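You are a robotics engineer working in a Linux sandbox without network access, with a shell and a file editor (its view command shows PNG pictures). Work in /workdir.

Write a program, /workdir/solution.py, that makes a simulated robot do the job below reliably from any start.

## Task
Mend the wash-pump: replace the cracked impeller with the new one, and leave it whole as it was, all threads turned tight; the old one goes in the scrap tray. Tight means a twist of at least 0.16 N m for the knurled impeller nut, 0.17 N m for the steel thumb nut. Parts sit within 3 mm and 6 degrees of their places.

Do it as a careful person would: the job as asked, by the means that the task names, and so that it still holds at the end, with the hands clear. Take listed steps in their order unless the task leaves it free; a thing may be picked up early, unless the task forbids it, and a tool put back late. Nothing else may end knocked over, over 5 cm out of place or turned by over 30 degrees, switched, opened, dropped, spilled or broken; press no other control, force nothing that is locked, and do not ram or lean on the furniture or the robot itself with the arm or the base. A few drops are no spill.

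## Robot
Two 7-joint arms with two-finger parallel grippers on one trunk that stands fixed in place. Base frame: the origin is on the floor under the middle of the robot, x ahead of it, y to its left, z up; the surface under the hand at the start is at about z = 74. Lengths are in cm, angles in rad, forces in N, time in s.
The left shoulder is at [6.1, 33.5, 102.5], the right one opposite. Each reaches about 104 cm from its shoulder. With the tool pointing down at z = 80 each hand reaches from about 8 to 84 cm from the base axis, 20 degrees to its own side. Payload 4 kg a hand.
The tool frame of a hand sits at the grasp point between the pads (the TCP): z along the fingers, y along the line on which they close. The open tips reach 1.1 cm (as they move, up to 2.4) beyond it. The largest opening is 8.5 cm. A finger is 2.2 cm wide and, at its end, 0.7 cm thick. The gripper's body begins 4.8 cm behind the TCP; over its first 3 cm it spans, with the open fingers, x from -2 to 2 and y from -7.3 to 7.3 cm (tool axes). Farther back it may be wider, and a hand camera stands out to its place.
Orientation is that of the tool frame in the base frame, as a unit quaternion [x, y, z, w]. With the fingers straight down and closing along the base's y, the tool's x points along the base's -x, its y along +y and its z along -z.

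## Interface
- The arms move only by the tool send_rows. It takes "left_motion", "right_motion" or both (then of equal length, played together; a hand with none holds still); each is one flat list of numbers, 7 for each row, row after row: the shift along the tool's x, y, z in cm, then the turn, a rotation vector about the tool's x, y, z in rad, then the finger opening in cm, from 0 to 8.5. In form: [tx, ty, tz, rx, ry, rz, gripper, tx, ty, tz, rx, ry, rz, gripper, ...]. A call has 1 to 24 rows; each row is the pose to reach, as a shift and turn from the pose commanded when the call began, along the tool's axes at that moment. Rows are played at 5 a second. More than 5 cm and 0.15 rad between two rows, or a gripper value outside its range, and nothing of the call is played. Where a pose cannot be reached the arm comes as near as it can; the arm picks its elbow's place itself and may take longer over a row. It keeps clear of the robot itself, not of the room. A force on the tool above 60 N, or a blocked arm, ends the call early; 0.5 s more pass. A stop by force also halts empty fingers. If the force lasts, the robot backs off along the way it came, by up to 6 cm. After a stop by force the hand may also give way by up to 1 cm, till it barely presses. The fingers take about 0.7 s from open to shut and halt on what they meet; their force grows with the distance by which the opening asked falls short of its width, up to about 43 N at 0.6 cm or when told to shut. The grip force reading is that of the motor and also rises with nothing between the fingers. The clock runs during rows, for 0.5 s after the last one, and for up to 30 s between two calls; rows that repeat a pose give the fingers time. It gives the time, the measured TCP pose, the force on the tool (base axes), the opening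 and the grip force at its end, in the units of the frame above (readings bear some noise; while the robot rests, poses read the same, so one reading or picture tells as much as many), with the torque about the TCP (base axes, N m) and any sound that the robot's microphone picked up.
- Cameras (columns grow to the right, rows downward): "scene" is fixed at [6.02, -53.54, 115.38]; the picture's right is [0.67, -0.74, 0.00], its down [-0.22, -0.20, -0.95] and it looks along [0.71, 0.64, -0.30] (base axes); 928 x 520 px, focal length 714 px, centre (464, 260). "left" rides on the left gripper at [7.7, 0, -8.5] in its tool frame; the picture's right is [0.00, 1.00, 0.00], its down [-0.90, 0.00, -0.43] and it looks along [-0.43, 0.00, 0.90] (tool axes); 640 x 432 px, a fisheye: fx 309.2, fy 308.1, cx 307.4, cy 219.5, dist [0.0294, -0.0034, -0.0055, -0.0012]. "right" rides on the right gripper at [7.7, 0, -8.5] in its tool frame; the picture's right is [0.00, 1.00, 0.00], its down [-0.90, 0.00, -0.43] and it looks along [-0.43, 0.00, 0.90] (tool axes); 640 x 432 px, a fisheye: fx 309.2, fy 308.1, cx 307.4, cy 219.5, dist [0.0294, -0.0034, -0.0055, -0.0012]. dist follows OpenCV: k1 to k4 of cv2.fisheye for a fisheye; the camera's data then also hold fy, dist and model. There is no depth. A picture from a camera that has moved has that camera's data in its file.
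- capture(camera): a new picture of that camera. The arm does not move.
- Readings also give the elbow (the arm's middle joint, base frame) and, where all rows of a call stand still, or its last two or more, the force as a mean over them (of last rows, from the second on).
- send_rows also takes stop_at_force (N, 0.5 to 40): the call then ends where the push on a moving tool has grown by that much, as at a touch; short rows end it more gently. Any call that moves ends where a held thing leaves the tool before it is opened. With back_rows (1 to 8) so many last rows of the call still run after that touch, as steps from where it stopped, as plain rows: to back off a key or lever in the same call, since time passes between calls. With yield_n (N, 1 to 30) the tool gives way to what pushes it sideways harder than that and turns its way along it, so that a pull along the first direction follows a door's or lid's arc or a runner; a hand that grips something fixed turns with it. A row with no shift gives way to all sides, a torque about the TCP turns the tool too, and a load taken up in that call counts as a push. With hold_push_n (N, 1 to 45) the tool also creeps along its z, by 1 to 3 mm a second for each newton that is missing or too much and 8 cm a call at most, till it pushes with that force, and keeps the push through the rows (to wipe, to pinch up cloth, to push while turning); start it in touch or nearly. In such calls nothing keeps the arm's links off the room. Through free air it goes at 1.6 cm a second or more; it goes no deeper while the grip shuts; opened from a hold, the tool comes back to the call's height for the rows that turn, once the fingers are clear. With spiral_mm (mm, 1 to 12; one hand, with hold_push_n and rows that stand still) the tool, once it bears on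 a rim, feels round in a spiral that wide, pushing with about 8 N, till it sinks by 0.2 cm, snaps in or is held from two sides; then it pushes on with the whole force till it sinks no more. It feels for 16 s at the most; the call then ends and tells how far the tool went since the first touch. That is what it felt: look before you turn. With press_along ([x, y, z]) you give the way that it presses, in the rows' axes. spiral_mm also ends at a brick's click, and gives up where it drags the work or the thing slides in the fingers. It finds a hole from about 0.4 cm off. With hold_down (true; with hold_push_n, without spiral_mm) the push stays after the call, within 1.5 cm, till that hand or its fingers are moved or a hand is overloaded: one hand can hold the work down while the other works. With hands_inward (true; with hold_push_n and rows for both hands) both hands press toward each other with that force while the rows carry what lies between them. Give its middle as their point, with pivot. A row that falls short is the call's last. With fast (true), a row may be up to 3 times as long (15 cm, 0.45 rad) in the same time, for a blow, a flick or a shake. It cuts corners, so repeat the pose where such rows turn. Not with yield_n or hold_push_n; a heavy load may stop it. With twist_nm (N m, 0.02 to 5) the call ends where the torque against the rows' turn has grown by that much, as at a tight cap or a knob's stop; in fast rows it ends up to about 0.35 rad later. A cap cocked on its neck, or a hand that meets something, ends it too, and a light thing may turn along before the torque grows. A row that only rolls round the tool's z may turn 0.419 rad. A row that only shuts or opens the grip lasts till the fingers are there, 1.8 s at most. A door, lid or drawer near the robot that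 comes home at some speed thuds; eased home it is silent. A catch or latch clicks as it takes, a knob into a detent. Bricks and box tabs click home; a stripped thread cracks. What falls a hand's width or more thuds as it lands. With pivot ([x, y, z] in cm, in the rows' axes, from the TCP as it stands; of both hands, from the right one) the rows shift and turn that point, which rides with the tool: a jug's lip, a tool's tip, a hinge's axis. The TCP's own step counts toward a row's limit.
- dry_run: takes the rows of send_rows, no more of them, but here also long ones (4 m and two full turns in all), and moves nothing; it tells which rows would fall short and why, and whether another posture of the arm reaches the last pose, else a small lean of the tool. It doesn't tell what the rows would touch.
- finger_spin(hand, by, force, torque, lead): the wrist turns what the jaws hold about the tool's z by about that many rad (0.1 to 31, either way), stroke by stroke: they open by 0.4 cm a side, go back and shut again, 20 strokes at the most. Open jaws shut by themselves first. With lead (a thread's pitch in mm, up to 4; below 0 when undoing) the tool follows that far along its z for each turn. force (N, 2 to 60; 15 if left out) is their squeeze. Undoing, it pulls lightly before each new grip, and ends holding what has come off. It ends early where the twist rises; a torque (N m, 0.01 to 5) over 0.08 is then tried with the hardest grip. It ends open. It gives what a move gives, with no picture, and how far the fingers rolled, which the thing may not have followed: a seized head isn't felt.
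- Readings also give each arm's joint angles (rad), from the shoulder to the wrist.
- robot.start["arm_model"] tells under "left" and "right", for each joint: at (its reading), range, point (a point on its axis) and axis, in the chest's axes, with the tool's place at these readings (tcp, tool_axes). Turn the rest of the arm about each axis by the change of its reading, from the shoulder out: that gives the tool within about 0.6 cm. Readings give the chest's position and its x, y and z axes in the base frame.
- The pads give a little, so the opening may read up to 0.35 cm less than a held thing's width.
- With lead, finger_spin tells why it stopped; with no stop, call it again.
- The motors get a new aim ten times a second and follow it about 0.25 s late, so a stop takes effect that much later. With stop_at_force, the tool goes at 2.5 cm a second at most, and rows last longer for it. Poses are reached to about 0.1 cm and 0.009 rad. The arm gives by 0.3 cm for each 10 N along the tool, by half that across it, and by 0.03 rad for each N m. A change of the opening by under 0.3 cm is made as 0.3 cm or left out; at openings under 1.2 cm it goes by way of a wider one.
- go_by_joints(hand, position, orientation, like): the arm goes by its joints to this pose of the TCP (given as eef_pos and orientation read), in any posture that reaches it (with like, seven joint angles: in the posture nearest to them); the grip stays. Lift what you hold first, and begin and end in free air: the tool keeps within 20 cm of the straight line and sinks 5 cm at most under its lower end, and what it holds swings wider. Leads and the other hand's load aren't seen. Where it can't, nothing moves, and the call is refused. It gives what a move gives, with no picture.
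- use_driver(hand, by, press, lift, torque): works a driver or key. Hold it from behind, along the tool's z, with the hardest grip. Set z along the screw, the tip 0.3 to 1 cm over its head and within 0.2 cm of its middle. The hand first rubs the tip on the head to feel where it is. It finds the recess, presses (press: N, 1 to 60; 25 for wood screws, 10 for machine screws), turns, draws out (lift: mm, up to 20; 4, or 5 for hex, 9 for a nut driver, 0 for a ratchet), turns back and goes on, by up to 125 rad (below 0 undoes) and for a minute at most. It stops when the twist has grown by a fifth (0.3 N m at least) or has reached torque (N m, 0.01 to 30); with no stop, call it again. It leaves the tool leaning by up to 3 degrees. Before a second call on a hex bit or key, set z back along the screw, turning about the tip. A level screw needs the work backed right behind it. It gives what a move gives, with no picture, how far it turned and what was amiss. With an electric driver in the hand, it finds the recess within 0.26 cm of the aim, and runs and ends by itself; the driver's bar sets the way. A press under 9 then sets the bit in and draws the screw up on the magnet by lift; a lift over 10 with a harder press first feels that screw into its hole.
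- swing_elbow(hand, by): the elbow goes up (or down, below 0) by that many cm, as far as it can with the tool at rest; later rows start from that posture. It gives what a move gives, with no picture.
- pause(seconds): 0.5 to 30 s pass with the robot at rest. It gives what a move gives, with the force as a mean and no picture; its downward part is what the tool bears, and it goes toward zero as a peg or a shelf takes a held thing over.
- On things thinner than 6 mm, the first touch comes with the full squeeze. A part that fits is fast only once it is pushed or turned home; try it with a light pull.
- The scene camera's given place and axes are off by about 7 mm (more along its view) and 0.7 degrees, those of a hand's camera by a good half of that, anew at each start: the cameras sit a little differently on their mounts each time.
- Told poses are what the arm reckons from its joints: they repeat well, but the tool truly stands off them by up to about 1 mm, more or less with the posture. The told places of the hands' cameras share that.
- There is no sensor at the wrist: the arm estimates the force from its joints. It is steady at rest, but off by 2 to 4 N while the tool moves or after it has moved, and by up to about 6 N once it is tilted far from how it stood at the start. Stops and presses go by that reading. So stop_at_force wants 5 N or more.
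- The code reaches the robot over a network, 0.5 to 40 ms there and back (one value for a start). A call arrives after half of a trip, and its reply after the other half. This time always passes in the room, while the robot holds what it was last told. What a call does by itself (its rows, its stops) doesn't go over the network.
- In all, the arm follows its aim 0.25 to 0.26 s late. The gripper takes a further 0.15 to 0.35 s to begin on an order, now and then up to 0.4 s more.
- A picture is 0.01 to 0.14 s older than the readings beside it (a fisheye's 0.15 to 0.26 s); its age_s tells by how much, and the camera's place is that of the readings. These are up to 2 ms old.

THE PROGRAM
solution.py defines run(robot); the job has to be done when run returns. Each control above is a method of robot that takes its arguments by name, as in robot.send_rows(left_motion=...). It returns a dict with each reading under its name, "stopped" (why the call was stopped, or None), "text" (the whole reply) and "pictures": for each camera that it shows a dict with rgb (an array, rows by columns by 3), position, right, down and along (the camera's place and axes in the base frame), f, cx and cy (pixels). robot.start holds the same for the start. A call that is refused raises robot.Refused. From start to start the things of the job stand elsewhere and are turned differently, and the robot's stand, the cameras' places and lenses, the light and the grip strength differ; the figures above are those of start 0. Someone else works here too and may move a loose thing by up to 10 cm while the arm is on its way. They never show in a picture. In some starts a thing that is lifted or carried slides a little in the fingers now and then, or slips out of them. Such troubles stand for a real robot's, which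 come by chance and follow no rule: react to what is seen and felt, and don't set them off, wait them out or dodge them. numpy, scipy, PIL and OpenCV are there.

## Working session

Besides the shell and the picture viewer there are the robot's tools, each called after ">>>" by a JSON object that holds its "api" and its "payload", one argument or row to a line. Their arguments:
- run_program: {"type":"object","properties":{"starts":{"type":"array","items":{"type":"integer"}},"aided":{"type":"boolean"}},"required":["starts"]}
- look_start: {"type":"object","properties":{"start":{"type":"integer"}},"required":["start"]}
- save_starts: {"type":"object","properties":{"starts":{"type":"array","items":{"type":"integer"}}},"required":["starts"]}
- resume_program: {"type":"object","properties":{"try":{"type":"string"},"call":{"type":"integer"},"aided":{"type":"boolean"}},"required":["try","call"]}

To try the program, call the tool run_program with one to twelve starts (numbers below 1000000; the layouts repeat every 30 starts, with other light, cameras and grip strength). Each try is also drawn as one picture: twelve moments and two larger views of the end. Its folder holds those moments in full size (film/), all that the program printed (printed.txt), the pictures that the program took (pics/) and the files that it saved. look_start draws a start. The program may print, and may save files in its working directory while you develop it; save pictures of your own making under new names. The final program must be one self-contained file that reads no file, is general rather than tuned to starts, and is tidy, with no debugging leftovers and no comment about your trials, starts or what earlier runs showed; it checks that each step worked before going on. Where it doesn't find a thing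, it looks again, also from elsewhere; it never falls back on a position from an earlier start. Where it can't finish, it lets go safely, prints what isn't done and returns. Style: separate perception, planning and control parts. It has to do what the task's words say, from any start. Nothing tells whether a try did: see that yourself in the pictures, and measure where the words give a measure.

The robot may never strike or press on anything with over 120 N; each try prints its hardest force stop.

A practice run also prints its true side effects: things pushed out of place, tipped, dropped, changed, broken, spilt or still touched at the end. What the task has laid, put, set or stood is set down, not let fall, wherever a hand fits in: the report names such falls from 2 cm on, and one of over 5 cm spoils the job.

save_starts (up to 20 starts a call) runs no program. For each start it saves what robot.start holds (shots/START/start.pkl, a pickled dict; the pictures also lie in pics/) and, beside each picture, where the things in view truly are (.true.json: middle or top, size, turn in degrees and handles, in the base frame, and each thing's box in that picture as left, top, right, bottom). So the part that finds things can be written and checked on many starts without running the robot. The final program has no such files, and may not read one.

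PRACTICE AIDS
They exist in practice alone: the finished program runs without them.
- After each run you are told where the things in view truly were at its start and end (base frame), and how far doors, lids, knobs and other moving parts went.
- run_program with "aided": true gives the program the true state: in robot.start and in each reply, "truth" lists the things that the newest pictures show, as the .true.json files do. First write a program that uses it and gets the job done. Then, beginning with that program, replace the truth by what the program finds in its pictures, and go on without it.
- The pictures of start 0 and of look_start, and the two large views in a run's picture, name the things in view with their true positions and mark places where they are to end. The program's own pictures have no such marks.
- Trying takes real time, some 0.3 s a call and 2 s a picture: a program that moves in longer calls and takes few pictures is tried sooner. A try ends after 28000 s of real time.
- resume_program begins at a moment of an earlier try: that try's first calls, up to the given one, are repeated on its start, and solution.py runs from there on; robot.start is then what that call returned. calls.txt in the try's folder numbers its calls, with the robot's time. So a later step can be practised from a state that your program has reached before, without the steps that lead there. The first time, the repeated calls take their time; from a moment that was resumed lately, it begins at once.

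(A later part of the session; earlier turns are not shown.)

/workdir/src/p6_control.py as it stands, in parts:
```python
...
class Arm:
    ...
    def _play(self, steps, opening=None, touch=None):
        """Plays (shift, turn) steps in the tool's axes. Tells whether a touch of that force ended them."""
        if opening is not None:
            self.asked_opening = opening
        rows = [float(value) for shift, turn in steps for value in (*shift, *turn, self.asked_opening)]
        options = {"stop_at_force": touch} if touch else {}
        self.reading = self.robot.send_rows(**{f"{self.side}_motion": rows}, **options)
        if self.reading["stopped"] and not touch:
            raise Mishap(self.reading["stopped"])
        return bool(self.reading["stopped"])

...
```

>>> {"api": "run_program", "payload": {
  "starts": [1,5,9,19],
  "aided": true
}}

```text
start 1: the program ran to its end; ended at 1718 s after 1111 calls; force stops 0; side effects: none; picture: runs/016_start1/film.png
truly, at the start (base frame, cm): wash pump motor middle [60.1, -15.5, 80.0], turned -83.0 degrees; new impeller middle [60.4, -30.4, 74.9], turned -86.0 degrees; diffuser ring middle [60.1, -15.5, 82.6], turned -83.0 degrees; pump cover middle [60.4, -15.5, 86.2], turned -83.0 degrees; steel thumb nut middle [65.9, -14.8, 84.9], turned -83.0 degrees; steel thumb nut middle [56.7, -10.8, 84.9], turned -83.0 degrees; steel thumb nut middle [57.8, -20.8, 84.9], turned -83.0 degrees; scrap top [80.1, 12.3, 74.4], turned -73.0 degrees
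truly, at the end (base frame, cm): wash pump motor middle [60.1, -15.6, 80.0], turned -85.0 degrees; new impeller middle [60.1, -15.5, 82.8], turned -89.0 degrees; diffuser ring middle [60.1, -15.4, 82.6], turned -84.0 degrees; pump cover middle [60.4, -15.5, 86.2], turned -85.0 degrees; knurled impeller nut middle [60.1, -15.6, 85.1], turned -163.0 degrees; steel thumb nut middle [65.8, -15.0, 84.9], turned -132.0 degrees; steel thumb nut middle [56.7, -10.9, 84.9], turned -168.0 degrees; steel thumb nut middle [57.6, -20.9, 84.8], turned -110.0 degrees; cracked impeller middle [78.3, 11.8, 75.3], turned -102.0 degrees; scrap top [80.1, 12.3, 74.4], turned -73.0 degrees
truly, parts that move: white mailer left lid wing turns from 90 (shut) to 0 (open) degrees: 0 at the start, 0 to 0 on the way, 0 at the end; white mailer tuck flap turns from 90 (shut) to 0 (open) degrees: -0 at the start, -0 to -0 on the way, -0 at the end; white mailer lid turns from 90 (shut) to 0 (open) degrees: -0 at the start, -0 to -0 on the way, -0 at the end; white mailer right lid wing turns from 90 (shut) to 0 (open) degrees: 0 at the start, 0 to 0 on the way, 0 at the end; white mailer left back ear turns from 90 (shut) to 0 (open) degrees: 0 at the start, 0 to 0 on the way, 0 at the end
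Trying again (cracked impeller: the tray is not where it was).
in tray 0.8771217706235048
not seen on its seat thrust collar
The knurled impeller nut takes a twist of 0.17 N m.
The knurled impeller nut takes a twist of 0.31 N m.
The thumb nut 1 takes a twist of 0.10 N m.
The thumb nut 1 takes a twist of 0.23 N m.
The thumb nut 2 takes a twist of 0.13 N m.
The thumb nut 2 takes a twist of 0.23 N m.
not seen on its seat thumb nut 2
The thumb nut 3 takes a twist of 0.18 N m.
The thumb nut 3 takes a twist of 0.24 N m.
not seen on its seat thumb nut 3
The pump is mended.

start 5: the program ran to its end; ended at 1071 s after 642 calls; force stops 0; side effects: none; picture: runs/016_start5/film.png
truly, at the start (base frame, cm): wash pump motor middle [65.7, -28.3, 80.0], turned -109.0 degrees; new impeller middle [68.2, -42.6, 74.9], turned -105.0 degrees; diffuser ring middle [65.7, -28.3, 82.6], turned -109.0 degrees; pump cover middle [65.9, -28.4, 86.2], turned -109.0 degrees; steel thumb nut middle [71.2, -30.2, 84.9], turned -109.0 degrees; steel thumb nut middle [64.6, -22.6, 84.9], turned -109.0 degrees; steel thumb nut middle [61.3, -32.1, 84.9], turned -109.0 degrees; scrap top [66.5, 1.7, 74.4], turned -143.0 degrees; scrap tray middle [66.5, 1.7, 75.4], turned -143.0 degrees
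truly, at the end (base frame, cm): wash pump motor middle [65.7, -28.3, 80.0], turned -109.0 degrees; new impeller middle [65.7, -28.3, 82.8], turned -104.0 degrees; thrust collar middle [65.6, -28.3, 84.1], turned -108.0 degrees; diffuser ring middle [74.8, -36.9, 75.0], turned -109.0 degrees; pump cover middle [72.3, -13.2, 76.6], turned -79.0 degrees; knurled impeller nut middle [66.4, -40.9, 74.6], turned 152.0 degrees; steel thumb nut middle [61.2, -40.0, 74.7], turned -117.0 degrees; steel thumb nut middle [56.7, -37.3, 74.7], turned -119.0 degrees; steel thumb nut middle [58.0, -18.5, 74.7], turned 133.0 degrees; cracked impeller middle [64.7, 0.9, 75.3], turned -106.0 degrees; scrap top [66.5, 1.7, 74.4], turned -143.0 degrees
truly, parts that move: white mailer left lid wing turns from 90 (shut) to 0 (open) degrees: 0 at the start, 0 to 0 on the way, 0 at the end; white mailer tuck flap turns from 90 (shut) to 0 (open) degrees: -0 at the start, -0 to -0 on the way, -0 at the end; white mailer lid turns from 90 (shut) to 0 (open) degrees: -0 at the start, -0 to -0 on the way, -0 at the end; white mailer left back ear turns from 90 (shut) to 0 (open) degrees: 0 at the start, 0 to 0 on the way, 0 at the end
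Trying again (thumb nut 3: it is not in the fingers).
in tray 0.771854824264913
not seen on its seat new impeller
Trying again (knurled impeller nut: it has slid in the fingers).
Trying again (knurled impeller nut: it has slid in the fingers).
Trying again (knurled impeller nut: it has slid in the fingers).
Trying again (knurled impeller nut: it has slid in the fingers).
Trying again (knurled impeller nut: it has slid in the fingers).
Trying again (knurled impeller nut: it has slid in the fingers).
Stopped: knurled impeller nut: it has slid in the fingers.
Not done: fit the knurled impeller nut; fit the diffuser ring; fit the cover; fit the thumb nut 1; fit the thumb nut 2; fit the thumb nut 3; put the pump back in its place; look over the finished pump.

start 9: the program ran to its end; ended at 1033 s after 603 calls; force stops 0; side effects: none; picture: runs/016_start9/film.png
truly, at the start (base frame, cm): wash pump motor middle [64.9, -28.4, 80.0], turned -108.0 degrees; new impeller middle [62.0, -38.2, 74.9], turned -74.0 degrees; diffuser ring middle [64.9, -28.4, 82.6], turned -108.0 degrees; pump cover middle [65.1, -28.5, 86.2], turned -108.0 degrees; steel thumb nut middle [70.4, -30.2, 84.9], turned -108.0 degrees; steel thumb nut middle [63.7, -22.7, 84.9], turned -108.0 degrees; steel thumb nut middle [60.6, -32.3, 84.9], turned -108.0 degrees; scrap top [66.4, 4.9, 74.4], turned 145.0 degrees; scrap tray middle [66.4, 4.9, 75.4], turned 145.0 degrees
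truly, at the end (base frame, cm): wash pump motor middle [65.4, -25.2, 80.0], turned -106.0 degrees; new impeller middle [65.5, -25.2, 82.8], turned -74.0 degrees; thrust collar middle [65.4, -25.2, 84.1], turned -106.0 degrees; diffuser ring middle [71.3, -13.9, 75.0], turned -46.0 degrees; pump cover middle [60.7, -7.1, 76.6], turned -106.0 degrees; knurled impeller nut middle [61.7, -37.2, 74.6], turned -67.0 degrees; steel thumb nut middle [68.1, -37.6, 74.7], turned -85.0 degrees; steel thumb nut middle [72.9, -35.6, 74.7], turned -44.0 degrees; steel thumb nut middle [56.3, -34.0, 74.7], turned -90.0 degrees; cracked impeller middle [64.9, 4.0, 75.3], turned -108.0 degrees; scrap top [66.4, 4.9, 74.4], turned 145.0 degrees
truly, parts that move: white mailer left lid wing turns from 90 (shut) to 0 (open) degrees: 0 at the start, 0 to 0 on the way, 0 at the end; white mailer tuck flap turns from 90 (shut) to 0 (open) degrees: -0 at the start, -0 to -0 on the way, -0 at the end; white mailer lid turns from 90 (shut) to 0 (open) degrees: -0 at the start, -0 to -0 on the way, -0 at the end
in tray 0.808879068204504
Trying again (knurled impeller nut: it has slid in the fingers).
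Trying again (knurled impeller nut: it has slid in the fingers).
Trying again (knurled impeller nut: it has slid in the fingers).
Trying again (knurled impeller nut: it has slid in the fingers).
Trying again (knurled impeller nut: it has slid in the fingers).
Trying again (knurled impeller nut: it has slid in the fingers).
Stopped: knurled impeller nut: it has slid in the fingers.
Not done: fit the knurled impeller nut; fit the diffuser ring; fit the cover; fit the thumb nut 1; fit the thumb nut 2; fit the thumb nut 3; put the pump back in its place; look over the finished pump.

start 19: the program ran to its end; ended at 4303 s after 3452 calls; force stops 0; side effects: none; picture: runs/016_start19/film.png
truly, at the start (base frame, cm): wash pump motor middle [75.3, -24.7, 80.7], turned -116.0 degrees; new impeller middle [71.5, -30.8, 74.9], turned -97.0 degrees; diffuser ring middle [75.4, -24.4, 83.3], turned -116.0 degrees; pump cover middle [75.8, -24.2, 86.9], turned -116.0 degrees; steel thumb nut middle [80.7, -26.8, 85.6], turned -116.0 degrees; steel thumb nut middle [75.1, -18.5, 85.0], turned -116.0 degrees; steel thumb nut middle [70.7, -27.5, 86.1], turned -116.0 degrees; scrap top [71.9, 10.2, 74.4], turned -82.0 degrees; scrap tray middle [71.9, 10.2, 75.4], turned -82.0 degrees
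truly, at the end (base frame, cm): wash pump motor middle [65.8, -16.7, 80.0], turned -113.0 degrees; diffuser ring middle [65.9, -16.6, 82.6], turned -113.0 degrees; pump cover middle [65.9, -16.9, 86.2], turned -113.0 degrees; steel thumb nut middle [71.1, -19.0, 84.9], turned -81.0 degrees; steel thumb nut middle [65.1, -10.9, 85.0], turned -119.0 degrees; steel thumb nut middle [61.1, -20.2, 84.9], turned 97.0 degrees; cracked impeller middle [70.2, 9.3, 75.3], turned -168.0 degrees; scrap top [71.9, 10.2, 74.4], turned -83.0 degrees
truly, parts that move: white mailer tuck flap turns from 90 (shut) to 0 (open) degrees: -0 at the start, -0 to -0 on the way, -0 at the end; white mailer left lid wing turns from 90 (shut) to 0 (open) degrees: 0 at the start, 0 to 0 on the way, 0 at the end; white mailer lid turns from 90 (shut) to 0 (open) degrees: -0 at the start, -0 to -0 on the way, -0 at the end; white mailer right lid wing turns from 90 (shut) to 0 (open) degrees: 0 at the start, 0 to 0 on the way, 0 at the end
takes a twist of 0.02 N m.
The thumb nut 3 takes a twist of 0.01 N m.
The thumb nut 3 takes a twist of -0.06 N m.
The thumb nut 3 takes a twist of 0.09 N m.
The thumb nut 3 takes a twist of -0.04 N m.
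The thumb nut 3 takes a twist of 0.06 N m.
The thumb nut 3 takes a twist of -0.07 N m.
The thumb nut 3 takes a twist of 0.01 N m.
Trying again (thumb nut 3: it does not get tight).
The thumb nut 3 takes a twist of -0.04 N m.
The thumb nut 3 takes a twist of 0.05 N m.
The thumb nut 3 takes a twist of -0.08 N m.
The thumb nut 3 takes a twist of -0.00 N m.
The thumb nut 3 takes a twist of 0.05 N m.
The thumb nut 3 takes a twist of 0.05 N m.
The thumb nut 3 takes a twist of -0.05 N m.
The thumb nut 3 takes a twist of -0.01 N m.
The thumb nut 3 takes a twist of 0.01 N m.
The thumb nut 3 takes a twist of 0.07 N m.
The thumb nut 3 takes a twist of 0.07 N m.
The thumb nut 3 takes a twist of -0.01 N m.
The thumb nut 3 takes a twist of -0.01 N m.
The thumb nut 3 takes a twist of 0.06 N m.
Trying again (thumb nut 3: it does not get tight).
The thumb nut 3 takes a twist of 0.04 N m.
The thumb nut 3 takes a twist of -0.08 N m.
The thumb nut 3 takes a twist of -0.03 N m.
The thumb nut 3 takes a twist of -0.00 N m.
The thumb nut 3 takes a twist of -0.01 N m.
The thumb nut 3 takes a twist of 0.06 N m.
The thumb nut 3 takes a twist of -0.01 N m.
The thumb nut 3 takes a twist of -0.00 N m.
The thumb nut 3 takes a twist of 0.01 N m.
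The thumb nut 3 takes a twist of 0.03 N m.
The thumb nut 3 takes a twist of 0.01 N m.
The thumb nut 3 takes a twist of -0.11 N m.
The thumb nut 3 takes a twist of -0.07 N m.
The thumb nut 3 takes a twist of -0.04 N m.
Trying again (thumb nut 3: it does not get tight).
The thumb nut 3 takes a twist of -0.01 N m.
The thumb nut 3 takes a twist of 0.03 N m.
The thumb nut 3 takes a twist of 0.01 N m.
The thumb nut 3 takes a twist of -0.02 N m.
The thumb nut 3 takes a twist of 0.01 N m.
The thumb nut 3 takes a twist of -0.03 N m.
The thumb nut 3 takes a twist of 0.01 N m.
The thumb nut 3 takes a twist of -0.05 N m.
The thumb nut 3 takes a twist of 0.02 N m.
The thumb nut 3 takes a twist of 0.00 N m.
The thumb nut 3 takes a twist of 0.02 N m.
The thumb nut 3 takes a twist of -0.01 N m.
The thumb nut 3 takes a twist of 0.03 N m.
The thumb nut 3 takes a twist of -0.07 N m.
Trying again (thumb nut 3: it does not get tight).
Stopped: thumb nut 3: it does not get tight.
Not done: fit the thumb nut 3; put the pump back in its place; look over the finished pump.
```

```bash
cd /workdir; grep -h "== " runs/016_start1/trace.txt | cut -c1-90; tail -1 runs/016_start19/trace.txt;  grep -v "twist of -\?0.0" runs/016_start19/printed.txt | head -30
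```

```text
   0    0.0 == STEP 0 look over the table (0 s)
  21   30.5 == STEP 1 make room for the work (31 s)
  21   30.5 == STEP 2 take off the thumb nut 1 (33 s)
  87  164.2 == STEP 3 take off the thumb nut 2 (311 s)
 157  307.6 == STEP 4 take off the thumb nut 3 (586 s)
 222  437.7 == STEP 5 take off the cover (834 s)
 244  462.8 == STEP 6 take off the diffuser ring (859 s)
 264  488.5 == STEP 7 take off the knurled impeller nut (892 s)
 329  623.2 == STEP 8 take off the thrust collar (1048 s)
 351  650.1 == STEP 9 put the cracked impeller in the scrap tray (1074 s)
 424  750.6 == STEP 10 fit the new impeller (1169 s)
 447  778.8 == STEP 11 fit the thrust collar (1193 s)
 469  807.2 == STEP 12 fit the knurled impeller nut (1221 s)
 613 1015.1 == STEP 13 fit the diffuser ring (1496 s)
 641 1046.8 == STEP 14 fit the cover (1534 s)
 669 1077.6 == STEP 15 fit the thumb nut 1 (1570 s)
 813 1281.1 == STEP 16 fit the thumb nut 2 (1945 s)
 960 1494.6 == STEP 17 fit the thumb nut 3 (2364 s)
1097 1698.5 == STEP 18 put the pump back in its place (2827 s)
1097 1698.5 == STEP 19 look over the finished pump (2827 s)
1111 1718.1 == END (2846 s)
3452 4302.6 == END (9690 s)
Trying again (thumb nut 3: stopped in row 14 (right hand): the held thing left the tool; the commanded pose is now the measured one).
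in tray 0.8617324396487785
not seen on its seat new impeller
The knurled impeller nut takes a twist of 0.19 N m.
Trying again (cover: it has slid in the fingers).
The thumb nut 1 takes a twist of 0.17 N m.
The thumb nut 1 takes a twist of 0.31 N m.
not seen on its seat thumb nut 1
The thumb nut 2 takes a twist of 0.18 N m.
The thumb nut 2 takes a twist of 0.31 N m.
Trying again (thumb nut 3: it has slid in the fingers).
Trying again (thumb nut 3: it does not get tight).
Trying again (thumb nut 3: it does not get tight).
Trying again (thumb nut 3: it does not get tight).
The thumb nut 3 takes a twist of -0.11 N m.
Trying again (thumb nut 3: it does not get tight).
Trying again (thumb nut 3: it does not get tight).
Stopped: thumb nut 3: it does not get tight.
Not done: fit the thumb nut 3; put the pump back in its place; look over the finished pump.
```

```bash
cd /workdir; sed -n '/STEP 12/,/STEP 16/p' runs/016_start1/trace.txt | grep -v " pic \|close_on" | cut -c1-175 | head -120
```

```text
 469  807.2 == STEP 12 fit the knurled impeller nut (1221 s)
 473  810.7   fit sees_standing score 0.67 moved [0.01 -0.02 0.00] 0.0
 473  810.7 sees_standing knurled impeller nut -> True P[55.21 -27.18 74.00] -136.0/0.0 true [55.3, -27.3, 74.6] -42/0
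 473  810.7 hover_over knurled impeller nut -> S(-4.47 0.00) 
 479  818.3 lift 0.900 -> None p[55.23, -27.15, 77.41] F[-0.6, 0.1, -0.6] op 2.28 21.0 turns 6.87 true [55.2, -27.3, 75.5] -42/0
 479  818.3 fitting_stance knurled impeller nut P[55.23 -27.20 74.87] -136.0/0.0 S(-4.47 0.01) -> S(0.07 0.00) 
 489  832.1   fit sees_grip_kept score 0.49 moved [-0.07 0.00 0.00] 0.0
 489  832.1 sees_grip_kept  -> True 
 489  832.1   fit track_pump score 0.83 moved [0.02 -0.01 0.00] -0.1
 489  832.1 track_pump  -> True P[60.10 -15.43 74.00] -173.1/0.0 true [60.1, -15.5, 80.0] -83/0
 489  832.1 fitting_stance knurled impeller nut P[60.10 -15.37 87.12] 124.5/0.5 S(0.08 0.00) -> S(0.07 0.00) 
 495  838.1 lower_onto 85.250 -> 0.005 p[60.18, -15.42, 87.81] F[-0.5, 0.6, 0.7] op 2.28 21.4 turns 6.00 true [60.1, -15.5, 85.9] -141/0
 496  843.3 turn_nut 1 -> True p[60.2, -15.35, 87.68] F[-1.1, 0.2, -1.1] op 2.28 20.4 turns 5.14 true [60.1, -15.5, 85.8] -90/0
 503  857.9 turn_nut 1 -> True p[60.12, -15.41, 87.62] F[2.7, -0.8, -0.5] op 2.4 24.1 turns 4.28 true [60.1, -15.5, 85.7] -39/0
 510  872.7 turn_nut 1 -> True p[60.13, -15.4, 87.48] F[0.3, -1.6, 0.5] op 2.32 23.3 turns 3.42 true [60.1, -15.5, 85.6] 16/0
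 514  885.4 turn_nut 1 -> True p[60.09, -15.45, 87.42] F[1.3, -0.1, -0.6] op 2.36 23.9 turns 2.56 true [60.1, -15.5, 85.5] 66/0
 521  900.0 turn_nut 1 -> True p[60.12, -15.44, 87.25] F[-1.6, 1.0, -0.8] op 2.36 24.2 turns 1.70 true [60.1, -15.5, 85.4] 118/0
 525  912.9 turn_nut 1 -> True p[60.16, -15.41, 87.14] F[-0.5, -0.4, -0.9] op 2.32 24.7 turns 0.84 true [60.1, -15.5, 85.2] 166/0
 532  927.8 turn_nut 1 -> True p[60.13, -15.41, 87.05] F[0.9, -2.3, 0.3] op 2.4 24.1 turns -0.02 true [60.1, -15.5, 85.1] -143/0
 540  943.2 turn_nut 1 -> True p[60.12, -15.42, 86.95] F[1.1, -0.1, -0.3] op 2.36 22.0 turns -0.88 true [60.1, -15.5, 85.1] -155/0
 558  960.3 mean_twist  -> 0.083 p[60.06, -15.43, 86.97] F[0.8, 0.5, 0.3] op 3.35 0.1 
 572  971.8 mean_twist  -> 0.252 p[60.08, -15.44, 87.02] F[0.2, 0.3, -1.1] op 2.36 22.8 turns -0.88 true [60.1, -15.5, 85.1] -156/0
 573  973.0 measure_twist knurled impeller nut 0.620 -> 0.169 p[60.08, -15.43, 87.02] F[-0.1, -0.1, -1.4] op 3.35 0.0 turns -0.88 true [60.1, -15.5, 85.1] -156/0
 579  985.5 turn_nut 1 -> True p[60.08, -15.5, 86.89] F[-0.7, -2.6, -1.4] op 2.28 24.4 turns -1.73 true [60.1, -15.5, 85.1] -161/0
 594  999.1 mean_twist  -> 0.013 p[60.09, -15.48, 87.04] F[-0.6, 0.2, 0.0] op 3.4 0.0 
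 608 1011.3 mean_twist  -> 0.321 p[60.15, -15.45, 87.04] F[-1.1, -1.8, -0.5] op 2.4 27.5 turns -1.73 true [60.1, -15.5, 85.1] -162/0
 609 1012.5 measure_twist knurled impeller nut 0.770 -> 0.308 p[60.15, -15.46, 87.05] F[-0.7, -1.5, -0.9] op 3.4 0.1 turns -1.73 true [60.1, -15.5, 85.1] -162/0
 611 1014.1 back_off  -> None p[60.04, -15.41, 91.7] F[-0.1, 0.1, -0.7] op 3.4 0.0 
 613 1015.1   fit sees_on_pump score 0.59 moved [-0.08 -0.01 -0.13] 0.0
 613 1015.1 sees_on_pump knurled impeller nut  -> True None true [60.1, -15.5, 85.1] -162/0
 613 1015.1 == STEP 13 fit the diffuser ring (1496 s)
 617 1018.8   fit sees_standing score 0.85 moved [-0.01 0.00 0.00] 0.0
 617 1018.8 sees_standing diffuser ring -> True P[71.21 -9.60 74.00] 127.6/0.0 true [71.2, -9.6, 75.0] -143/0
 617 1018.8 hover_over diffuser ring -> S(-3.01 0.00) 
 624 1027.5 lift 0.900 -> None p[71.24, -9.69, 77.28] F[-0.9, -0.5, -0.7] op 6.0 25.3 true [71.3, -9.7, 75.8] -143/0
 624 1027.5 fitting_stance diffuser ring P[71.29 -9.69 74.85] 127.6/0.0 S(-3.01 0.01) -> S(-1.98 0.00) 
 630 1033.6   fit sees_grip_kept score 0.80 moved [0.00 0.01 0.00] 0.0
 630 1033.6 sees_grip_kept  -> True 
 630 1033.6   fit track_pump score 0.83 moved [0.00 -0.01 0.00] 0.0
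 630 1033.6 track_pump  -> True P[60.10 -15.44 74.00] -173.1/0.0 true [60.1, -15.5, 80.0] -83/0
 630 1033.6 fitting_stance diffuser ring P[60.07 -15.48 87.09] -173.2/0.6 S(-1.98 0.00) -> S(-1.98 0.00) 
 637 1043.7 lower_onto 81.600 -> 0.022 p[60.05, -15.51, 84.08] F[0.5, -0.9, -0.2] op 6.0 25.4 true [60.1, -15.6, 82.6] -83/0
 639 1045.8 back_off  -> None p[60.02, -15.47, 88.7] F[0.5, 0.0, -0.6] op 7.21 0.1 true [60.1, -15.5, 82.6] -83/0
 641 1046.8   fit sees_on_pump score 0.76 moved [-0.06 -0.00 0.09] 0.0
 641 1046.8 sees_on_pump diffuser ring  -> True None true [60.1, -15.5, 82.6] -83/0
 641 1046.8 == STEP 14 fit the cover (1534 s)
 646 1052.6   fit sees_standing score 0.85 moved [-0.01 -0.01 0.00] -0.0
 646 1052.6 sees_standing cover -> True P[61.13 1.12 74.00] -172.2/0.0 true [61.4, 1.1, 76.6] -83/0
 646 1052.6 hover_over cover -> S(-1.96 0.00) 
 654 1061.8 lift 0.900 -> None p[61.07, 1.15, 80.61] F[0.3, 0.3, -1.8] op 3.48 36.9 true [61.3, 1.1, 77.5] -83/0
 654 1061.8 fitting_stance cover P[61.07 1.17 74.91] -172.2/0.0 S(-1.96 0.00) -> S(-1.97 0.00) 
 659 1066.7   fit sees_grip_kept score 0.74 moved [-0.04 -0.06 0.00] -0.1
 659 1066.7 sees_grip_kept  -> True 
 659 1066.7   fit track_pump score 0.85 moved [0.00 0.01 0.00] -0.0
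 659 1066.7 track_pump  -> True P[60.10 -15.43 74.00] -173.1/0.0 true [60.1, -15.5, 80.0] -83/0
 659 1066.7 fitting_stance cover P[60.13 -15.46 87.15] -173.2/0.2 S(-1.98 0.00) -> S(-1.97 0.00) 
 665 1074.3 lower_onto 83.600 -> 0.026 p[60.04, -15.49, 89.34] F[0.0, 1.0, 0.1] op 3.44 36.7 true [60.3, -15.5, 86.2] -84/0
 667 1076.6 back_off  -> None p[60.06, -15.48, 93.94] F[-0.8, -0.3, -1.4] op 5.24 0.0 true [60.3, -15.5, 86.2] -84/0
 669 1077.6   fit sees_on_pump score 0.80 moved [-0.07 -0.05 0.07] 0.0
 669 1077.6 sees_on_pump cover  -> True None true [60.3, -15.5, 86.2] -84/0
 669 1077.6 == STEP 15 fit the thumb nut 1 (1570 s)
 674 1081.8   fit sees_standing score 0.88 moved [0.00 0.04 0.00] 0.0
 674 1081.8 sees_standing thumb nut 1 -> True P[71.21 -21.21 74.00] -101.3/0.0 true [71.3, -21.3, 74.7] -12/0
 674 1081.8 hover_over thumb nut 1 -> S(-1.51 0.00) 
 685 1093.1 lift 0.900 -> None p[71.24, -21.2, 77.49] F[0.6, 1.4, -1.1] op 2.4 21.1 turns 6.88 true [71.3, -21.3, 75.6] -12/0
 685 1093.1 fitting_stance thumb nut 1 P[71.24 -21.22 74.94] -101.8/0.0 S(-1.51 0.00) -> S(-0.01 0.00) 
 691 1099.6   fit sees_grip_kept score 0.61 moved [0.03 0.01 0.00] 0.0
 691 1099.6 sees_grip_kept  -> True 
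 691 1099.6   fit track_pump score 0.75 moved [-0.03 0.07 0.00] 0.1
 691 1099.6 track_pump  -> True P[60.07 -15.36 74.00] -173.0/0.0 true [60.1, -15.5, 80.0] -83/0
 691 1099.6 fitting_stance thumb nut 1 P[57.82 -20.73 87.10] -15.6/0.3 S(-0.01 0.01) -> S(-0.01 0.00) 
 693 1103.2 lower_onto 84.800 -> -0.005 p[57.8, -20.78, 87.35] F[-0.4, 0.6, 0.1] op 2.4 20.6 turns 6.00 true [57.8, -20.8, 85.5] 74/0
 694 1108.2 turn_nut 1 -> True p[57.84, -20.78, 87.25] F[-1.1, 0.1, -1.4] op 2.4 20.9 turns 5.14 true [57.8, -20.8, 85.4] 124/0
 702 1124.1 turn_nut 1 -> True p[57.85, -20.77, 87.19] F[1.0, -2.2, 0.0] op 2.48 25.1 turns 4.28 true [57.8, -20.8, 85.3] 174/0
 706 1136.7 turn_nut 1 -> True p[57.84, -20.72, 87.03] F[0.2, -1.6, 0.4] op 2.4 20.2 turns 3.42 true [57.8, -20.8, 85.2] -131/0
 710 1149.1 turn_nut 1 -> True p[57.85, -20.72, 86.97] F[-0.8, -0.4, -1.3] op 2.48 24.7 turns 2.56 true [57.8, -20.8, 85.1] -81/0
 714 1161.5 turn_nut 1 -> True p[57.8, -20.72, 86.77] F[0.8, -3.1, 0.0] op 2.36 22.1 turns 1.70 true [57.8, -20.8, 85.1] -23/0
 718 1173.9 turn_nut 1 -> True p[57.84, -20.69, 86.79] F[0.3, 0.2, -0.1] op 2.48 24.8 turns 0.84 true [57.8, -20.8, 85.0] 26/0
 726 1189.5 turn_nut 1 -> True p[57.84, -20.73, 86.66] F[-4.7, -1.9, -1.0] op 2.4 23.2 turns -0.02 true [57.8, -20.8, 84.9] 84/0
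 733 1205.6 turn_nut 1 -> True p[57.95, -20.54, 86.76] F[-2.5, 1.1, 1.3] op 2.44 23.8 turns -0.88 true [57.8, -20.8, 84.8] -101/0
 749 1220.0 mean_twist  -> 0.075 p[57.46, -20.63, 86.77] F[-7.2, -0.9, 1.7] op 3.32 0.1 
 765 1233.0 mean_twist  -> 0.175 p[57.79, -20.74, 86.75] F[-0.2, -0.2, -0.4] op 2.48 25.1 turns -0.88 true [57.8, -20.8, 84.8] -105/0
 766 1234.1 measure_twist thumb nut 1 0.620 -> 0.100 p[57.78, -20.79, 86.85] F[-1.3, -2.0, 0.8] op 3.35 0.1 turns -0.88 true [57.8, -20.8, 84.8] -105/0
 773 1247.0 turn_nut 1 -> True p[57.93, -20.64, 86.5] F[0.7, 1.1, -0.4] op 2.36 26.2 turns -1.74 true [57.8, -20.8, 84.8] -130/0
 791 1263.0 mean_twist  -> 0.061 p[57.55, -20.72, 86.8] F[-3.6, -0.1, 0.3] op 3.35 0.0 
 808 1277.3 mean_twist  -> 0.287 p[57.84, -20.75, 86.74] F[0.9, -2.0, -0.9] op 2.48 27.3 turns -1.74 true [57.8, -20.8, 84.8] -133/0
 809 1278.4 measure_twist thumb nut 1 0.770 -> 0.226 p[57.77, -20.79, 86.83] F[-0.3, -3.2, 3.0] op 3.35 0.0 turns -1.74 true [57.8, -20.8, 84.8] -133/0
 811 1280.0 back_off  -> None p[57.78, -20.68, 91.38] F[0.4, 1.1, -0.4] op 3.4 0.1 
 813 1281.1   fit sees_on_pump score 0.57 moved [0.02 -0.06 -0.02] 0.0
 813 1281.1 sees_on_pump thumb nut 1  -> True None true [57.8, -20.8, 84.8] -133/0
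 813 1281.1 == STEP 16 fit the thumb nut 2 (1945 s)
```

```bash
cd /workdir; awk '$1>=733 && $1<=766' runs/016_start1/rows.txt | sed 's/send_rows//' | cut -c1-170
```

```text
733 1205.6  15 [0.00 0.00 0.10 0.00 0.00 5.40 1.87]  p [57.95, -20.54, 86.76] F [-2.5, 1.1, 1.3] M [-0.07, -0.01, 0.04] op 2.44 23.8 q [0.83,0.98,1.23,1.48,-0.94,1.34,-1.
734 1206.7  1 [0.00 0.00 0.00 0.00 0.00 0.00 3.40]  p [57.88, -20.69, 86.65] F [-0.1, 1.0, -0.3] M [-0.18, 0.11, -0.05] op 3.35 0.0 q [0.83,0.98,1.22,1.48,-0.94,1.34,-1.8
735 1209.6  8 [0.00 0.00 0.00 -0.00 -0.00 -3.30 3.40]  p [57.96, -20.67, 86.68] F [-0.3, 0.1, -1.3] M [-0.03, 0.09, -0.05] op 3.35 0.1 q [-0.31,0.99,-1.12,1.43,0.91,1.28,
736 1210.3  1 [-0.10 -0.12 -0.07 0.01 -0.00 0.00 3.40]  p [57.76, -20.74, 86.77] F [0.9, 0.9, -0.5] M [-0.06, 0.26, -0.03] op 3.35 0.1 q [-0.31,0.99,-1.13,1.43,0.90,1.29,
737 1211.1  1 [0.06 0.02 0.02 -0.00 -0.00 0.00 3.40]  p [57.77, -20.73, 86.78] F [0.9, 0.9, -0.4] M [-0.06, 0.25, -0.03] op 3.35 0.2 q [-0.31,0.99,-1.13,1.43,0.90,1.29,0.
738 1211.8  1 [0.00 0.00 0.00 0.00 0.00 0.10 3.40]  p [57.78, -20.69, 86.72] F [0.1, 0.2, -1.3] M [-0.08, 0.07, 0.0] op 3.35 0.1 q [-0.30,0.98,-1.10,1.42,0.88,1.28,0.06] 
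739 1212.5  1 [0.00 0.00 0.00 0.00 0.00 0.10 3.40]  p [57.77, -20.67, 86.69] F [-0.2, 0.5, -1.1] M [-0.07, 0.02, -0.04] op 3.35 0.0 q [-0.29,0.97,-1.07,1.43,0.87,1.26,-0.
740 1213.2  1 [0.00 0.00 0.00 0.00 0.00 0.10 3.40]  p [57.79, -20.65, 86.71] F [-0.1, 0.9, -0.2] M [-0.04, 0.14, -0.08] op 3.35 0.0 q [-0.28,0.96,-1.05,1.43,0.84,1.25,-0.
741 1214.0  1 [0.00 0.00 0.00 0.00 0.00 0.10 3.40]  p [57.79, -20.68, 86.68] F [1.3, 1.1, -0.6] M [-0.2, 0.35, 0.07] op 3.35 0.0 q [-0.28,0.95,-1.03,1.43,0.83,1.24,-0.20]
742 1214.7  1 [0.00 0.00 0.00 0.00 0.00 0.10 3.40]  p [57.79, -20.64, 86.68] F [-1.3, 0.5, -0.7] M [0.03, -0.01, 0.07] op 3.35 0.0 q [-0.27,0.94,-1.02,1.43,0.82,1.24,-0.3
743 1215.4  1 [0.00 0.00 0.00 0.00 0.00 0.10 3.40]  p [57.84, -20.69, 86.71] F [-0.8, -0.3, -1.2] M [0.04, -0.03, 0.09] op 3.35 0.0 q [-0.27,0.93,-1.00,1.42,0.80,1.22,-0.
744 1216.2  1 [0.00 0.00 0.00 0.00 0.00 0.10 3.40]  p [57.77, -20.58, 86.73] F [0.0, 0.5, -0.4] M [-0.1, 0.17, 0.09] op 3.35 0.0 q [-0.26,0.92,-0.97,1.43,0.78,1.21,-0.47]
745 1216.9  1 [0.00 0.00 0.00 0.00 0.00 0.10 3.40]  p [57.76, -20.58, 86.71] F [0.1, 1.3, 0.5] M [-0.21, 0.21, 0.12] op 3.35 0.0 q [-0.25,0.91,-0.95,1.43,0.76,1.20,-0.56]
746 1217.6  1 [0.00 0.00 0.00 0.00 0.00 0.10 3.40]  p [57.73, -20.63, 86.74] F [-1.7, -0.2, 0.7] M [-0.12, 0.18, 0.02] op 3.35 0.1 q [-0.24,0.90,-0.92,1.43,0.73,1.19,-0.6
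747 1218.5  1 [0.00 0.00 0.00 0.00 0.00 0.10 3.40]  p [57.59, -20.6, 86.73] F [-5.8, 0.5, 0.7] M [-0.05, 0.38, 0.17] op 3.35 0.2 q [-0.24,0.90,-0.92,1.43,0.72,1.19,-0.73]
748 1219.3  1 [0.00 0.00 0.00 0.00 0.00 0.10 3.40]  p [57.68, -20.74, 86.74] F [-3.8, -1.0, 0.5] M [0.15, -0.08, 0.08] op 3.35 0.0 q [-0.23,0.88,-0.89,1.43,0.71,1.17,-0.8
749 1220.0  1 [0.00 0.00 0.00 0.00 0.00 0.10 3.40]  p [57.46, -20.63, 86.77] F [-7.2, -0.9, 1.7] M [0.03, 0.11, 0.24] op 3.32 0.1 q [-0.22,0.87,-0.86,1.44,0.68,1.16,-0.91
750 1221.6  3 [0.00 0.00 0.00 -0.00 -0.00 -1.19 3.40]  p [57.85, -20.69, 86.8] F [-0.7, 0.9, -1.8] M [-0.1, -0.09, 0.09] op 3.35 0.0 q [-0.32,1.02,-1.18,1.42,0.95,1.33,0.
751 1222.3  1 [-0.03 -0.03 0.05 -0.00 0.00 -0.00 3.40]  p [57.81, -20.66, 86.66] F [-0.7, 2.0, 0.0] M [-0.21, -0.07, 0.11] op 3.35 0.1 q [-0.32,1.02,-1.18,1.43,0.95,1.32,
752 1223.1  1 [-0.03 0.02 -0.09 -0.00 0.00 -0.01 3.40]  p [57.79, -20.66, 86.77] F [-0.9, 0.6, -1.4] M [-0.01, -0.06, 0.08] op 3.35 0.0 q [-0.32,1.02,-1.18,1.42,0.95,1.33
753 1224.2  1 [0.00 0.00 0.00 0.00 0.00 0.00 1.87]  p [57.83, -20.69, 86.79] F [2.1, 0.9, -0.7] M [0.06, 0.01, 0.09] op 2.48 25.4 q [-0.32,1.02,-1.18,1.43,0.95,1.33,0.12]
754 1224.9  1 [0.00 0.00 0.00 0.00 0.00 0.10 1.87]  p [57.8, -20.73, 86.78] F [0.2, -0.5, 0.0] M [-0.12, -0.12, 0.21] op 2.48 24.4 q [-0.32,1.01,-1.16,1.43,0.93,1.31,0.04
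755 1225.7  1 [0.00 0.00 0.00 0.00 0.00 0.10 1.87]  p [57.81, -20.72, 86.78] F [0.7, 0.6, -0.6] M [-0.06, -0.06, -0.06] op 2.44 23.3 q [-0.31,1.00,-1.14,1.43,0.92,1.30,-0
756 1226.4  1 [0.00 0.00 0.00 0.00 0.00 0.10 1.87]  p [57.85, -20.71, 86.77] F [0.7, 1.3, -1.0] M [-0.17, -0.06, 0.11] op 2.36 22.3 q [-0.30,0.99,-1.12,1.42,0.90,1.29,-0.
757 1227.1  1 [0.00 0.00 0.00 0.00 0.00 0.10 1.87]  p [57.78, -20.76, 86.78] F [3.3, -0.4, 0.1] M [-0.09, 0.13, 0.21] op 2.44 23.2 q [-0.30,0.97,-1.10,1.43,0.88,1.27,-0.2
758 1227.9  1 [0.00 0.00 0.00 0.00 0.00 0.10 1.87]  p [57.76, -20.76, 86.77] F [2.2, -0.4, 0.5] M [-0.21, 0.14, 0.23] op 2.48 24.3 q [-0.30,0.97,-1.09,1.43,0.87,1.27,-0.3
759 1228.6  1 [0.00 0.00 0.00 0.00 0.00 0.10 1.87]  p [57.77, -20.75, 86.76] F [2.5, -1.0, -1.3] M [-0.18, 0.17, 0.2] op 2.48 25.5 q [-0.29,0.96,-1.06,1.43,0.85,1.25,-0.4
760 1229.3  1 [0.00 0.00 0.00 0.00 0.00 0.10 1.87]  p [57.75, -20.76, 86.76] F [2.9, -0.8, -0.2] M [-0.25, 0.32, 0.12] op 2.48 25.1 q [-0.28,0.95,-1.04,1.43,0.83,1.24,-0.
761 1230.0  1 [0.00 0.00 0.00 0.00 0.00 0.10 1.87]  p [57.74, -20.77, 86.76] F [1.0, -1.4, -1.0] M [-0.06, 0.02, 0.15] op 2.48 24.4 q [-0.27,0.93,-1.01,1.43,0.81,1.23,-0.
762 1230.8  1 [0.00 0.00 0.00 0.00 0.00 0.10 1.87]  p [57.82, -20.75, 86.75] F [1.6, -0.9, -0.7] M [0.09, 0.0, 0.13] op 2.4 22.7 q [-0.27,0.93,-1.00,1.44,0.81,1.21,-0.69]
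763 1231.5  1 [0.00 0.00 0.00 0.00 0.00 0.10 1.87]  p [57.8, -20.74, 86.75] F [0.7, -0.2, -0.5] M [-0.26, -0.2, 0.3] op 2.4 22.0 q [-0.26,0.92,-0.98,1.43,0.79,1.21,-0.77]
764 1232.2  1 [0.00 0.00 0.00 0.00 0.00 0.10 1.87]  p [57.72, -20.73, 86.76] F [0.5, -0.8, -0.1] M [-0.06, 0.08, 0.36] op 2.44 23.2 q [-0.25,0.91,-0.95,1.44,0.76,1.20,-0.
765 1233.0  1 [0.00 0.00 0.00 0.00 0.00 0.10 1.87]  p [57.79, -20.74, 86.75] F [-0.2, -0.2, -0.4] M [-0.18, 0.0, 0.18] op 2.48 25.1 q [-0.24,0.90,-0.93,1.43,0.74,1.19,-0.
766 1234.1  1 [0.00 0.00 0.00 0.00 0.00 0.00 3.40]  p [57.78, -20.79, 86.85] F [-1.3, -2.0, 0.8] M [-0.16, 0.01, -0.03] op 3.35 0.1 q [-0.24,0.89,-0.93,1.43,0.74,1.19,-0.
```

```bash
cd /workdir; sed -n '/STEP 17/,$p' runs/016_start19/trace.txt | grep -v " pic \|close_on\|fitting_st\|  fit track" | cut -c1-165 | head -48; grep -n "crack\|sound\|heard" runs/016_start*/rows.txt | cut -c1-60,160-330 | head -20
```

```text
 964 1578.0 == STEP 17 fit the thumb nut 3 (2552 s)
 969 1584.5   fit sees_standing score 0.72 moved [-0.07 0.15 0.00] 0.0
 969 1584.5 sees_standing thumb nut 3 -> True P[69.86 -5.81 74.00] 11.9/0.0 true [69.9, -6.0, 74.7] 147/180
 969 1584.5 hover_over thumb nut 3 -> S(-1.36 0.00) 
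 976 1592.8 lift 0.900 -> None p[69.82, -5.83, 77.5] F[-1.2, -1.4, -2.1] op 2.48 38.9 turns 6.88 true [69.9, -6.1, 75.6] 147/180
 985 1601.4   fit sees_grip_kept score 0.38 moved [-0.03 0.01 0.00] 0.0
 985 1601.4 sees_grip_kept  -> False 
 992 1613.7 lower_onto 74.000 -> 0.030 p[75.29, -24.81, 76.59] F[-0.7, -0.8, 1.6] op 2.45 38.8 turns 6.00 true [75.1, -24.8, 74.7] 21/179
 994 1615.9 back_off  -> None p[75.24, -24.82, 81.15] F[-0.4, -0.5, -2.1] op 3.44 0.1 turns 6.00 
 996 1616.9   fit sees_standing score 0.70 moved [-0.01 0.09 0.00] 0.0
 996 1616.9 sees_standing thumb nut 3 -> True P[75.24 -24.72 74.00] -113.4/0.0 
 996 1616.9 put_down thumb nut 3 [75.20 -24.80 74.00] -> None 
 996 1616.9 recover thumb nut 3 -> None 
 998 1618.0   fit sees_standing score 0.73 moved [-0.00 -0.00 0.00] 0.0
 998 1618.0 sees_standing thumb nut 3 -> True P[75.24 -24.73 74.00] -113.4/0.0 
 998 1618.0 hover_over thumb nut 3 -> S(-3.55 0.00) 
1005 1626.1 lift 0.900 -> None p[75.26, -24.68, 77.47] F[0.5, -0.6, -2.3] op 2.45 38.8 turns 6.00 true [75.1, -24.7, 75.7] 20/180
1016 1639.3   fit sees_grip_kept score 0.42 moved [-0.01 -0.00 0.00] 0.0
1016 1639.3 sees_grip_kept  -> True 
1016 1639.3 track_pump  -> True P[65.78 -16.59 74.00] 157.4/0.0 true [65.7, -16.7, 80.0] -113/0
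1019 1643.1 lower_onto 84.800 -> 1.046 p[65.01, -10.84, 88.4] F[-0.6, -1.1, 1.3] op 2.39 26.8 turns 6.00 true [65.2, -10.9, 86.6] -136/176
1023 1647.5 lower_onto 84.800 -> 1.040 p[65.17, -10.86, 88.39] F[0.0, -0.1, 0.4] op 2.39 28.0 turns 6.00 true [65.3, -10.9, 86.6] -136/175
1026 1651.8 lower_onto 84.800 -> -0.310 p[64.84, -10.85, 87.04] F[-0.2, -1.3, 0.5] op 2.39 27.7 turns 6.00 true [65.0, -10.9, 85.2] -136/175
1027 1657.2 turn_nut 1 -> True p[64.9, -10.95, 87.03] F[-1.0, -4.7, -0.6] op 2.39 27.1 turns 5.14 true [65.0, -10.9, 85.2] -86/176
1035 1674.5 turn_nut 1 -> True p[65.04, -10.84, 87.19] F[-0.7, -1.2, 0.3] op 2.48 42.9 turns 4.28 true [65.0, -10.9, 84.9] -38/180
1040 1688.0 turn_nut 1 -> True p[64.99, -10.79, 87.15] F[-1.0, -0.9, -1.3] op 2.36 27.3 turns 3.42 true [65.0, -10.8, 85.0] 21/180
1045 1702.9 turn_nut 1 -> True p[65.0, -10.8, 86.95] F[0.4, -0.3, 0.8] op 2.48 43.4 turns 2.56 true [65.0, -10.9, 84.9] 71/179
1051 1717.3 turn_nut 1 -> True p[65.09, -10.8, 86.97] F[-1.0, -1.0, 0.4] op 2.36 36.3 turns 1.70 true [65.0, -10.9, 84.9] 128/180
1057 1733.1 turn_nut 1 -> True p[65.01, -10.88, 86.8] F[-0.7, -0.5, -0.2] op 2.48 43.1 turns 0.84 true [65.0, -10.9, 84.9] 179/180
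1063 1747.2 turn_nut 1 -> True p[65.04, -10.86, 86.63] F[-0.7, -1.6, 0.0] op 2.39 32.9 turns -0.02 true [65.0, -10.9, 84.9] -122/180
1071 1763.6 turn_nut 1 -> True p[65.02, -10.86, 86.63] F[-0.3, 4.1, 3.8] op 2.48 43.0 turns -0.87 true [65.0, -11.0, 84.9] -76/180
1089 1779.7 mean_twist  -> 0.015 p[65.17, -10.85, 86.85] F[1.0, 2.1, 1.8] op 3.44 0.0 
1104 1791.7 mean_twist  -> -0.069 p[65.1, -10.84, 86.73] F[1.6, -1.3, 0.4] op 2.39 33.3 turns -0.87 true [65.0, -10.9, 84.9] -145/179
1105 1792.8 measure_twist thumb nut 3 0.620 -> -0.084 p[65.03, -10.75, 86.77] F[-1.1, 0.1, 0.9] op 3.41 0.1 turns -0.87 true [65.0, -10.9, 85.0] -145/179
1113 1807.4 turn_nut 1 -> True p[65.03, -10.95, 86.71] F[-1.5, 2.3, 2.1] op 2.36 43.3 turns -1.73 true [65.0, -11.0, 84.9] -86/180
1128 1820.8 mean_twist  -> -0.048 p[65.06, -10.76, 86.81] F[0.8, 1.5, 1.7] op 3.35 0.1 
1142 1833.0 mean_twist  -> -0.092 p[65.04, -10.82, 86.75] F[0.1, -1.2, -0.3] op 2.39 43.0 turns -1.73 true [65.0, -10.8, 84.9] -149/180
1143 1834.2 measure_twist thumb nut 3 0.770 -> -0.044 p[65.01, -10.73, 86.8] F[-0.5, -0.2, 0.6] op 3.35 0.2 turns -1.73 true [65.0, -10.9, 85.0] -149/179
1151 1847.9 turn_nut 1 -> True p[65.15, -10.91, 86.61] F[-0.9, 3.0, 3.7] op 2.36 43.3 turns -2.59 true [65.1, -11.0, 85.0] -86/180
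1166 1862.0 mean_twist  -> -0.011 p[65.08, -10.75, 86.73] F[-0.5, 1.4, 2.0] op 3.35 0.0 
1184 1876.7 mean_twist  -> -0.067 p[65.03, -10.85, 86.66] F[0.1, -1.1, -0.1] op 2.39 43.3 turns -2.59 true [65.0, -10.9, 85.0] -150/180
1185 1877.8 measure_twist thumb nut 3 0.920 -> -0.056 p[64.99, -10.72, 86.74] F[-0.9, 1.7, 1.6] op 3.35 0.0 turns -2.59 true [65.0, -10.9, 85.0] -149/179
1192 1890.9 turn_nut 1 -> True p[65.18, -10.83, 86.62] F[-3.2, 2.6, 0.5] op 2.36 37.6 turns -3.45 true [65.1, -11.0, 85.0] -88/179
1207 1904.3 mean_twist  -> -0.027 p[65.06, -10.75, 86.79] F[-0.4, 0.2, 0.1] op 3.41 0.0 
1221 1915.9 mean_twist  -> -0.048 p[65.1, -10.89, 86.79] F[3.2, -1.3, 0.2] op 2.45 42.8 turns -3.45 true [65.0, -10.9, 84.9] -155/180
1222 1917.0 measure_twist thumb nut 3 1.070 -> -0.021 p[64.97, -10.75, 86.79] F[-0.9, 1.2, 0.0] op 3.44 0.0 turns -3.45 true [65.0, -10.9, 85.0] -155/179
1230 1931.0 turn_nut 1 -> True p[65.09, -11.03, 86.63] F[-3.5, -1.6, 3.8] op 2.39 39.2 turns -4.31 true [65.1, -11.0, 85.0] -89/180
1248 1947.2 mean_twist  -> -0.038 p[64.99, -10.77, 86.73] F[0.4, 1.0, 0.7] op 3.35 0.0 
```

```bash
cd /workdir; for s in 5 19; do echo "--- $s"; sed -n '/STEP 4/,/STEP 5/p' runs/016_start$s/trace.txt | grep -v " pic \|close_on\|fitting_st\|  fit track\|turn_nut" | cut -c1-175; done; grep -n "left the tool" runs/016_start*/rows.txt | cut -c1-250; grep -n "sound\|thud" runs/016_start*/calls.txt | head
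```

```text
--- 5
 154  329.1 == STEP 4 take off the thumb nut 3 (604 s)
 159  335.6 track_pump  -> True P[65.68 -28.27 74.00] 160.8/0.0 true [65.7, -28.3, 80.0] -109/0
 159  335.6 hover_at_seat thumb nut 3  -> S(-5.47 0.00) 
 210  450.6 pulls_free  -> True p[64.53, -22.54, 87.65] F[0.6, 1.5, -1.1] op 2.48 25.5 turns 6.88 true [64.6, -22.6, 85.8] -161/0
 211  452.7 ! lift 1.700 Mishap('it is not in the fingers')
 213  454.6 back_off  -> None p[64.53, -22.45, 94.04] F[-0.2, 2.1, -2.5] op 3.4 0.0 turns 6.88 true [64.6, -22.6, 85.5] -158/0
 225  468.2   calibrate P[65.67 -28.26 74.00] 161.1/0.0 0.685
 225  468.2 study_pump  -> None P[65.67 -28.26 74.00] 161.1/0.0 true [65.7, -28.3, 80.0] -109/0 mount [0.175 -0.055 0.035 0.001 0.011 0.003]
 225  468.2   fit sees_on_pump score 0.68 moved [0.00 -0.01 0.05] 0.0
 225  468.2 sees_on_pump thumb nut 3  -> True None true [64.6, -22.6, 85.5] -158/0
 225  468.2 search thumb nut 3 P[64.53 -22.49 86.85] 110.5/0.2 -> None None true [64.6, -22.6, 85.5] -158/0
 225  468.2 recover thumb nut 3 -> None 
 229  472.3 track_pump  -> True P[65.74 -28.26 74.00] 161.0/0.0 true [65.7, -28.3, 80.0] -109/0
 229  472.3 hover_at_seat thumb nut 3  -> S(-5.47 0.00) 
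 239  487.0 pulls_free  -> False p[64.64, -22.56, 87.44] F[1.9, 2.2, 0.3] op 2.44 32.8 turns 7.74 true [64.6, -22.6, 85.5] -154/0
 248  502.9 pulls_free  -> True p[64.65, -22.58, 87.66] F[0.8, 0.7, -1.6] op 2.48 25.3 turns 8.60 true [64.6, -22.6, 85.8] 157/0
 249  504.6 lift 1.700 -> None p[64.61, -22.55, 89.47] F[2.6, 1.8, -1.0] op 2.48 25.5 turns 8.60 true [64.6, -22.6, 87.6] 157/0
 255  518.3 lower_onto 74.000 -> 0.002 p[56.76, -37.18, 76.56] F[1.7, 2.9, 0.1] op 2.48 25.9 turns 8.60 true [56.7, -37.3, 74.7] -119/0
 257  520.4 back_off  -> None p[56.73, -37.19, 81.15] F[1.2, 1.4, -0.8] op 3.4 0.1 turns 8.60 true [56.7, -37.3, 74.7] -119/0
 259  521.4   fit sees_standing score 0.78 moved [-0.03 -0.01 0.00] 0.0
 259  521.4 sees_standing thumb nut 3 -> True P[56.72 -37.22 74.00] -164.7/0.0 true [56.7, -37.3, 74.7] -119/0
 259  521.4 put_down thumb nut 3 [56.80 -37.20 74.00] -> None 
 259  521.4 == STEP 5 take off the cover (940 s)
--- 19
 193  401.5 == STEP 4 take off the thumb nut 3 (799 s)
 199  412.4 track_pump  -> True P[65.12 -16.56 74.00] 163.7/0.0 true [65.1, -16.6, 80.0] -106/0
 199  412.4 hover_at_seat thumb nut 3  -> S(-5.28 0.00) 
 249  527.1 pulls_free  -> True p[63.78, -10.95, 87.77] F[-1.5, 0.0, -1.4] op 2.39 36.7 turns 6.88 true [63.8, -11.0, 85.9] -171/0
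 250  528.9 lift 1.700 -> None p[63.75, -10.97, 89.46] F[0.2, -1.4, -2.5] op 2.39 37.0 turns 6.88 true [63.7, -11.0, 87.5] -171/0
 252  532.7 ! put_down thumb nut 3 [75.20 -24.00 74.00] Mishap('stopped in row 14 (right hand): the held thing left the tool; the commanded pose is now the measured one')
 254  534.5 back_off  -> None p[69.08, -17.28, 97.45] F[0.1, -0.5, -1.1] op 3.35 0.0 turns 6.88 true [69.9, -6.0, 74.7] 147/180
 266  549.3   calibrate P[65.13 -16.55 74.00] 164.0/0.0 0.719
 266  549.3 study_pump  -> None P[65.13 -16.55 74.00] 164.0/0.0 true [65.1, -16.6, 80.0] -106/0 mount [-0.098 0.074 -0.177 0.008 0.002 0.001]
 266  549.3   fit sees_on_pump score 0.18 moved [0.03 0.01 0.01] 0.0
 266  549.3 sees_on_pump thumb nut 3  -> False None true [69.9, -6.0, 74.7] 147/180
 278  563.3 find_on_table thumb nut 3  P[69.09 -17.27 90.33] 11.9/0.5 18.000 -> True P[69.92 -5.96 74.00] 11.9/0.0 true [69.9, -6.0, 74.7] 147/180
 278  563.3 search thumb nut 3 P[69.09 -17.27 90.33] 11.9/0.5 -> None P[69.92 -5.96 74.00] 11.9/0.0 true [69.9, -6.0, 74.7] 147/180
 278  563.3 recover thumb nut 3 -> None 
 278  563.3 == STEP 5 take off the cover (1046 s)
runs/016_start19/rows.txt:234:252 532.7 send_rows 20 [-6.86 -10.60 0.04 0.00 -0.00 2.70 1.87]  p [69.1, -17.27, 92.92] F [-0.8, -0.2, -0.7] M [-0.05, -0.18, -0.08] op 1.89 0.0 q [0.00,1.05,-0.86,0.72,0.71,1.57,0.97] stopped in row 14 (right hand): th
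runs/016_start5/rows.txt:200:211 452.7 send_rows 6 [0.00 0.01 -1.70 0.00 0.00 0.00 1.87] 14.0 p [64.53, -22.49, 89.39] F [0.8, 0.1, 0.4] M [-0.06, 0.04, 0.01] op 1.88 0.1 q [-0.27,1.08,-1.18,1.11,0.96,1.48,2.36] stopped in row 6 (right hand): the hel
```

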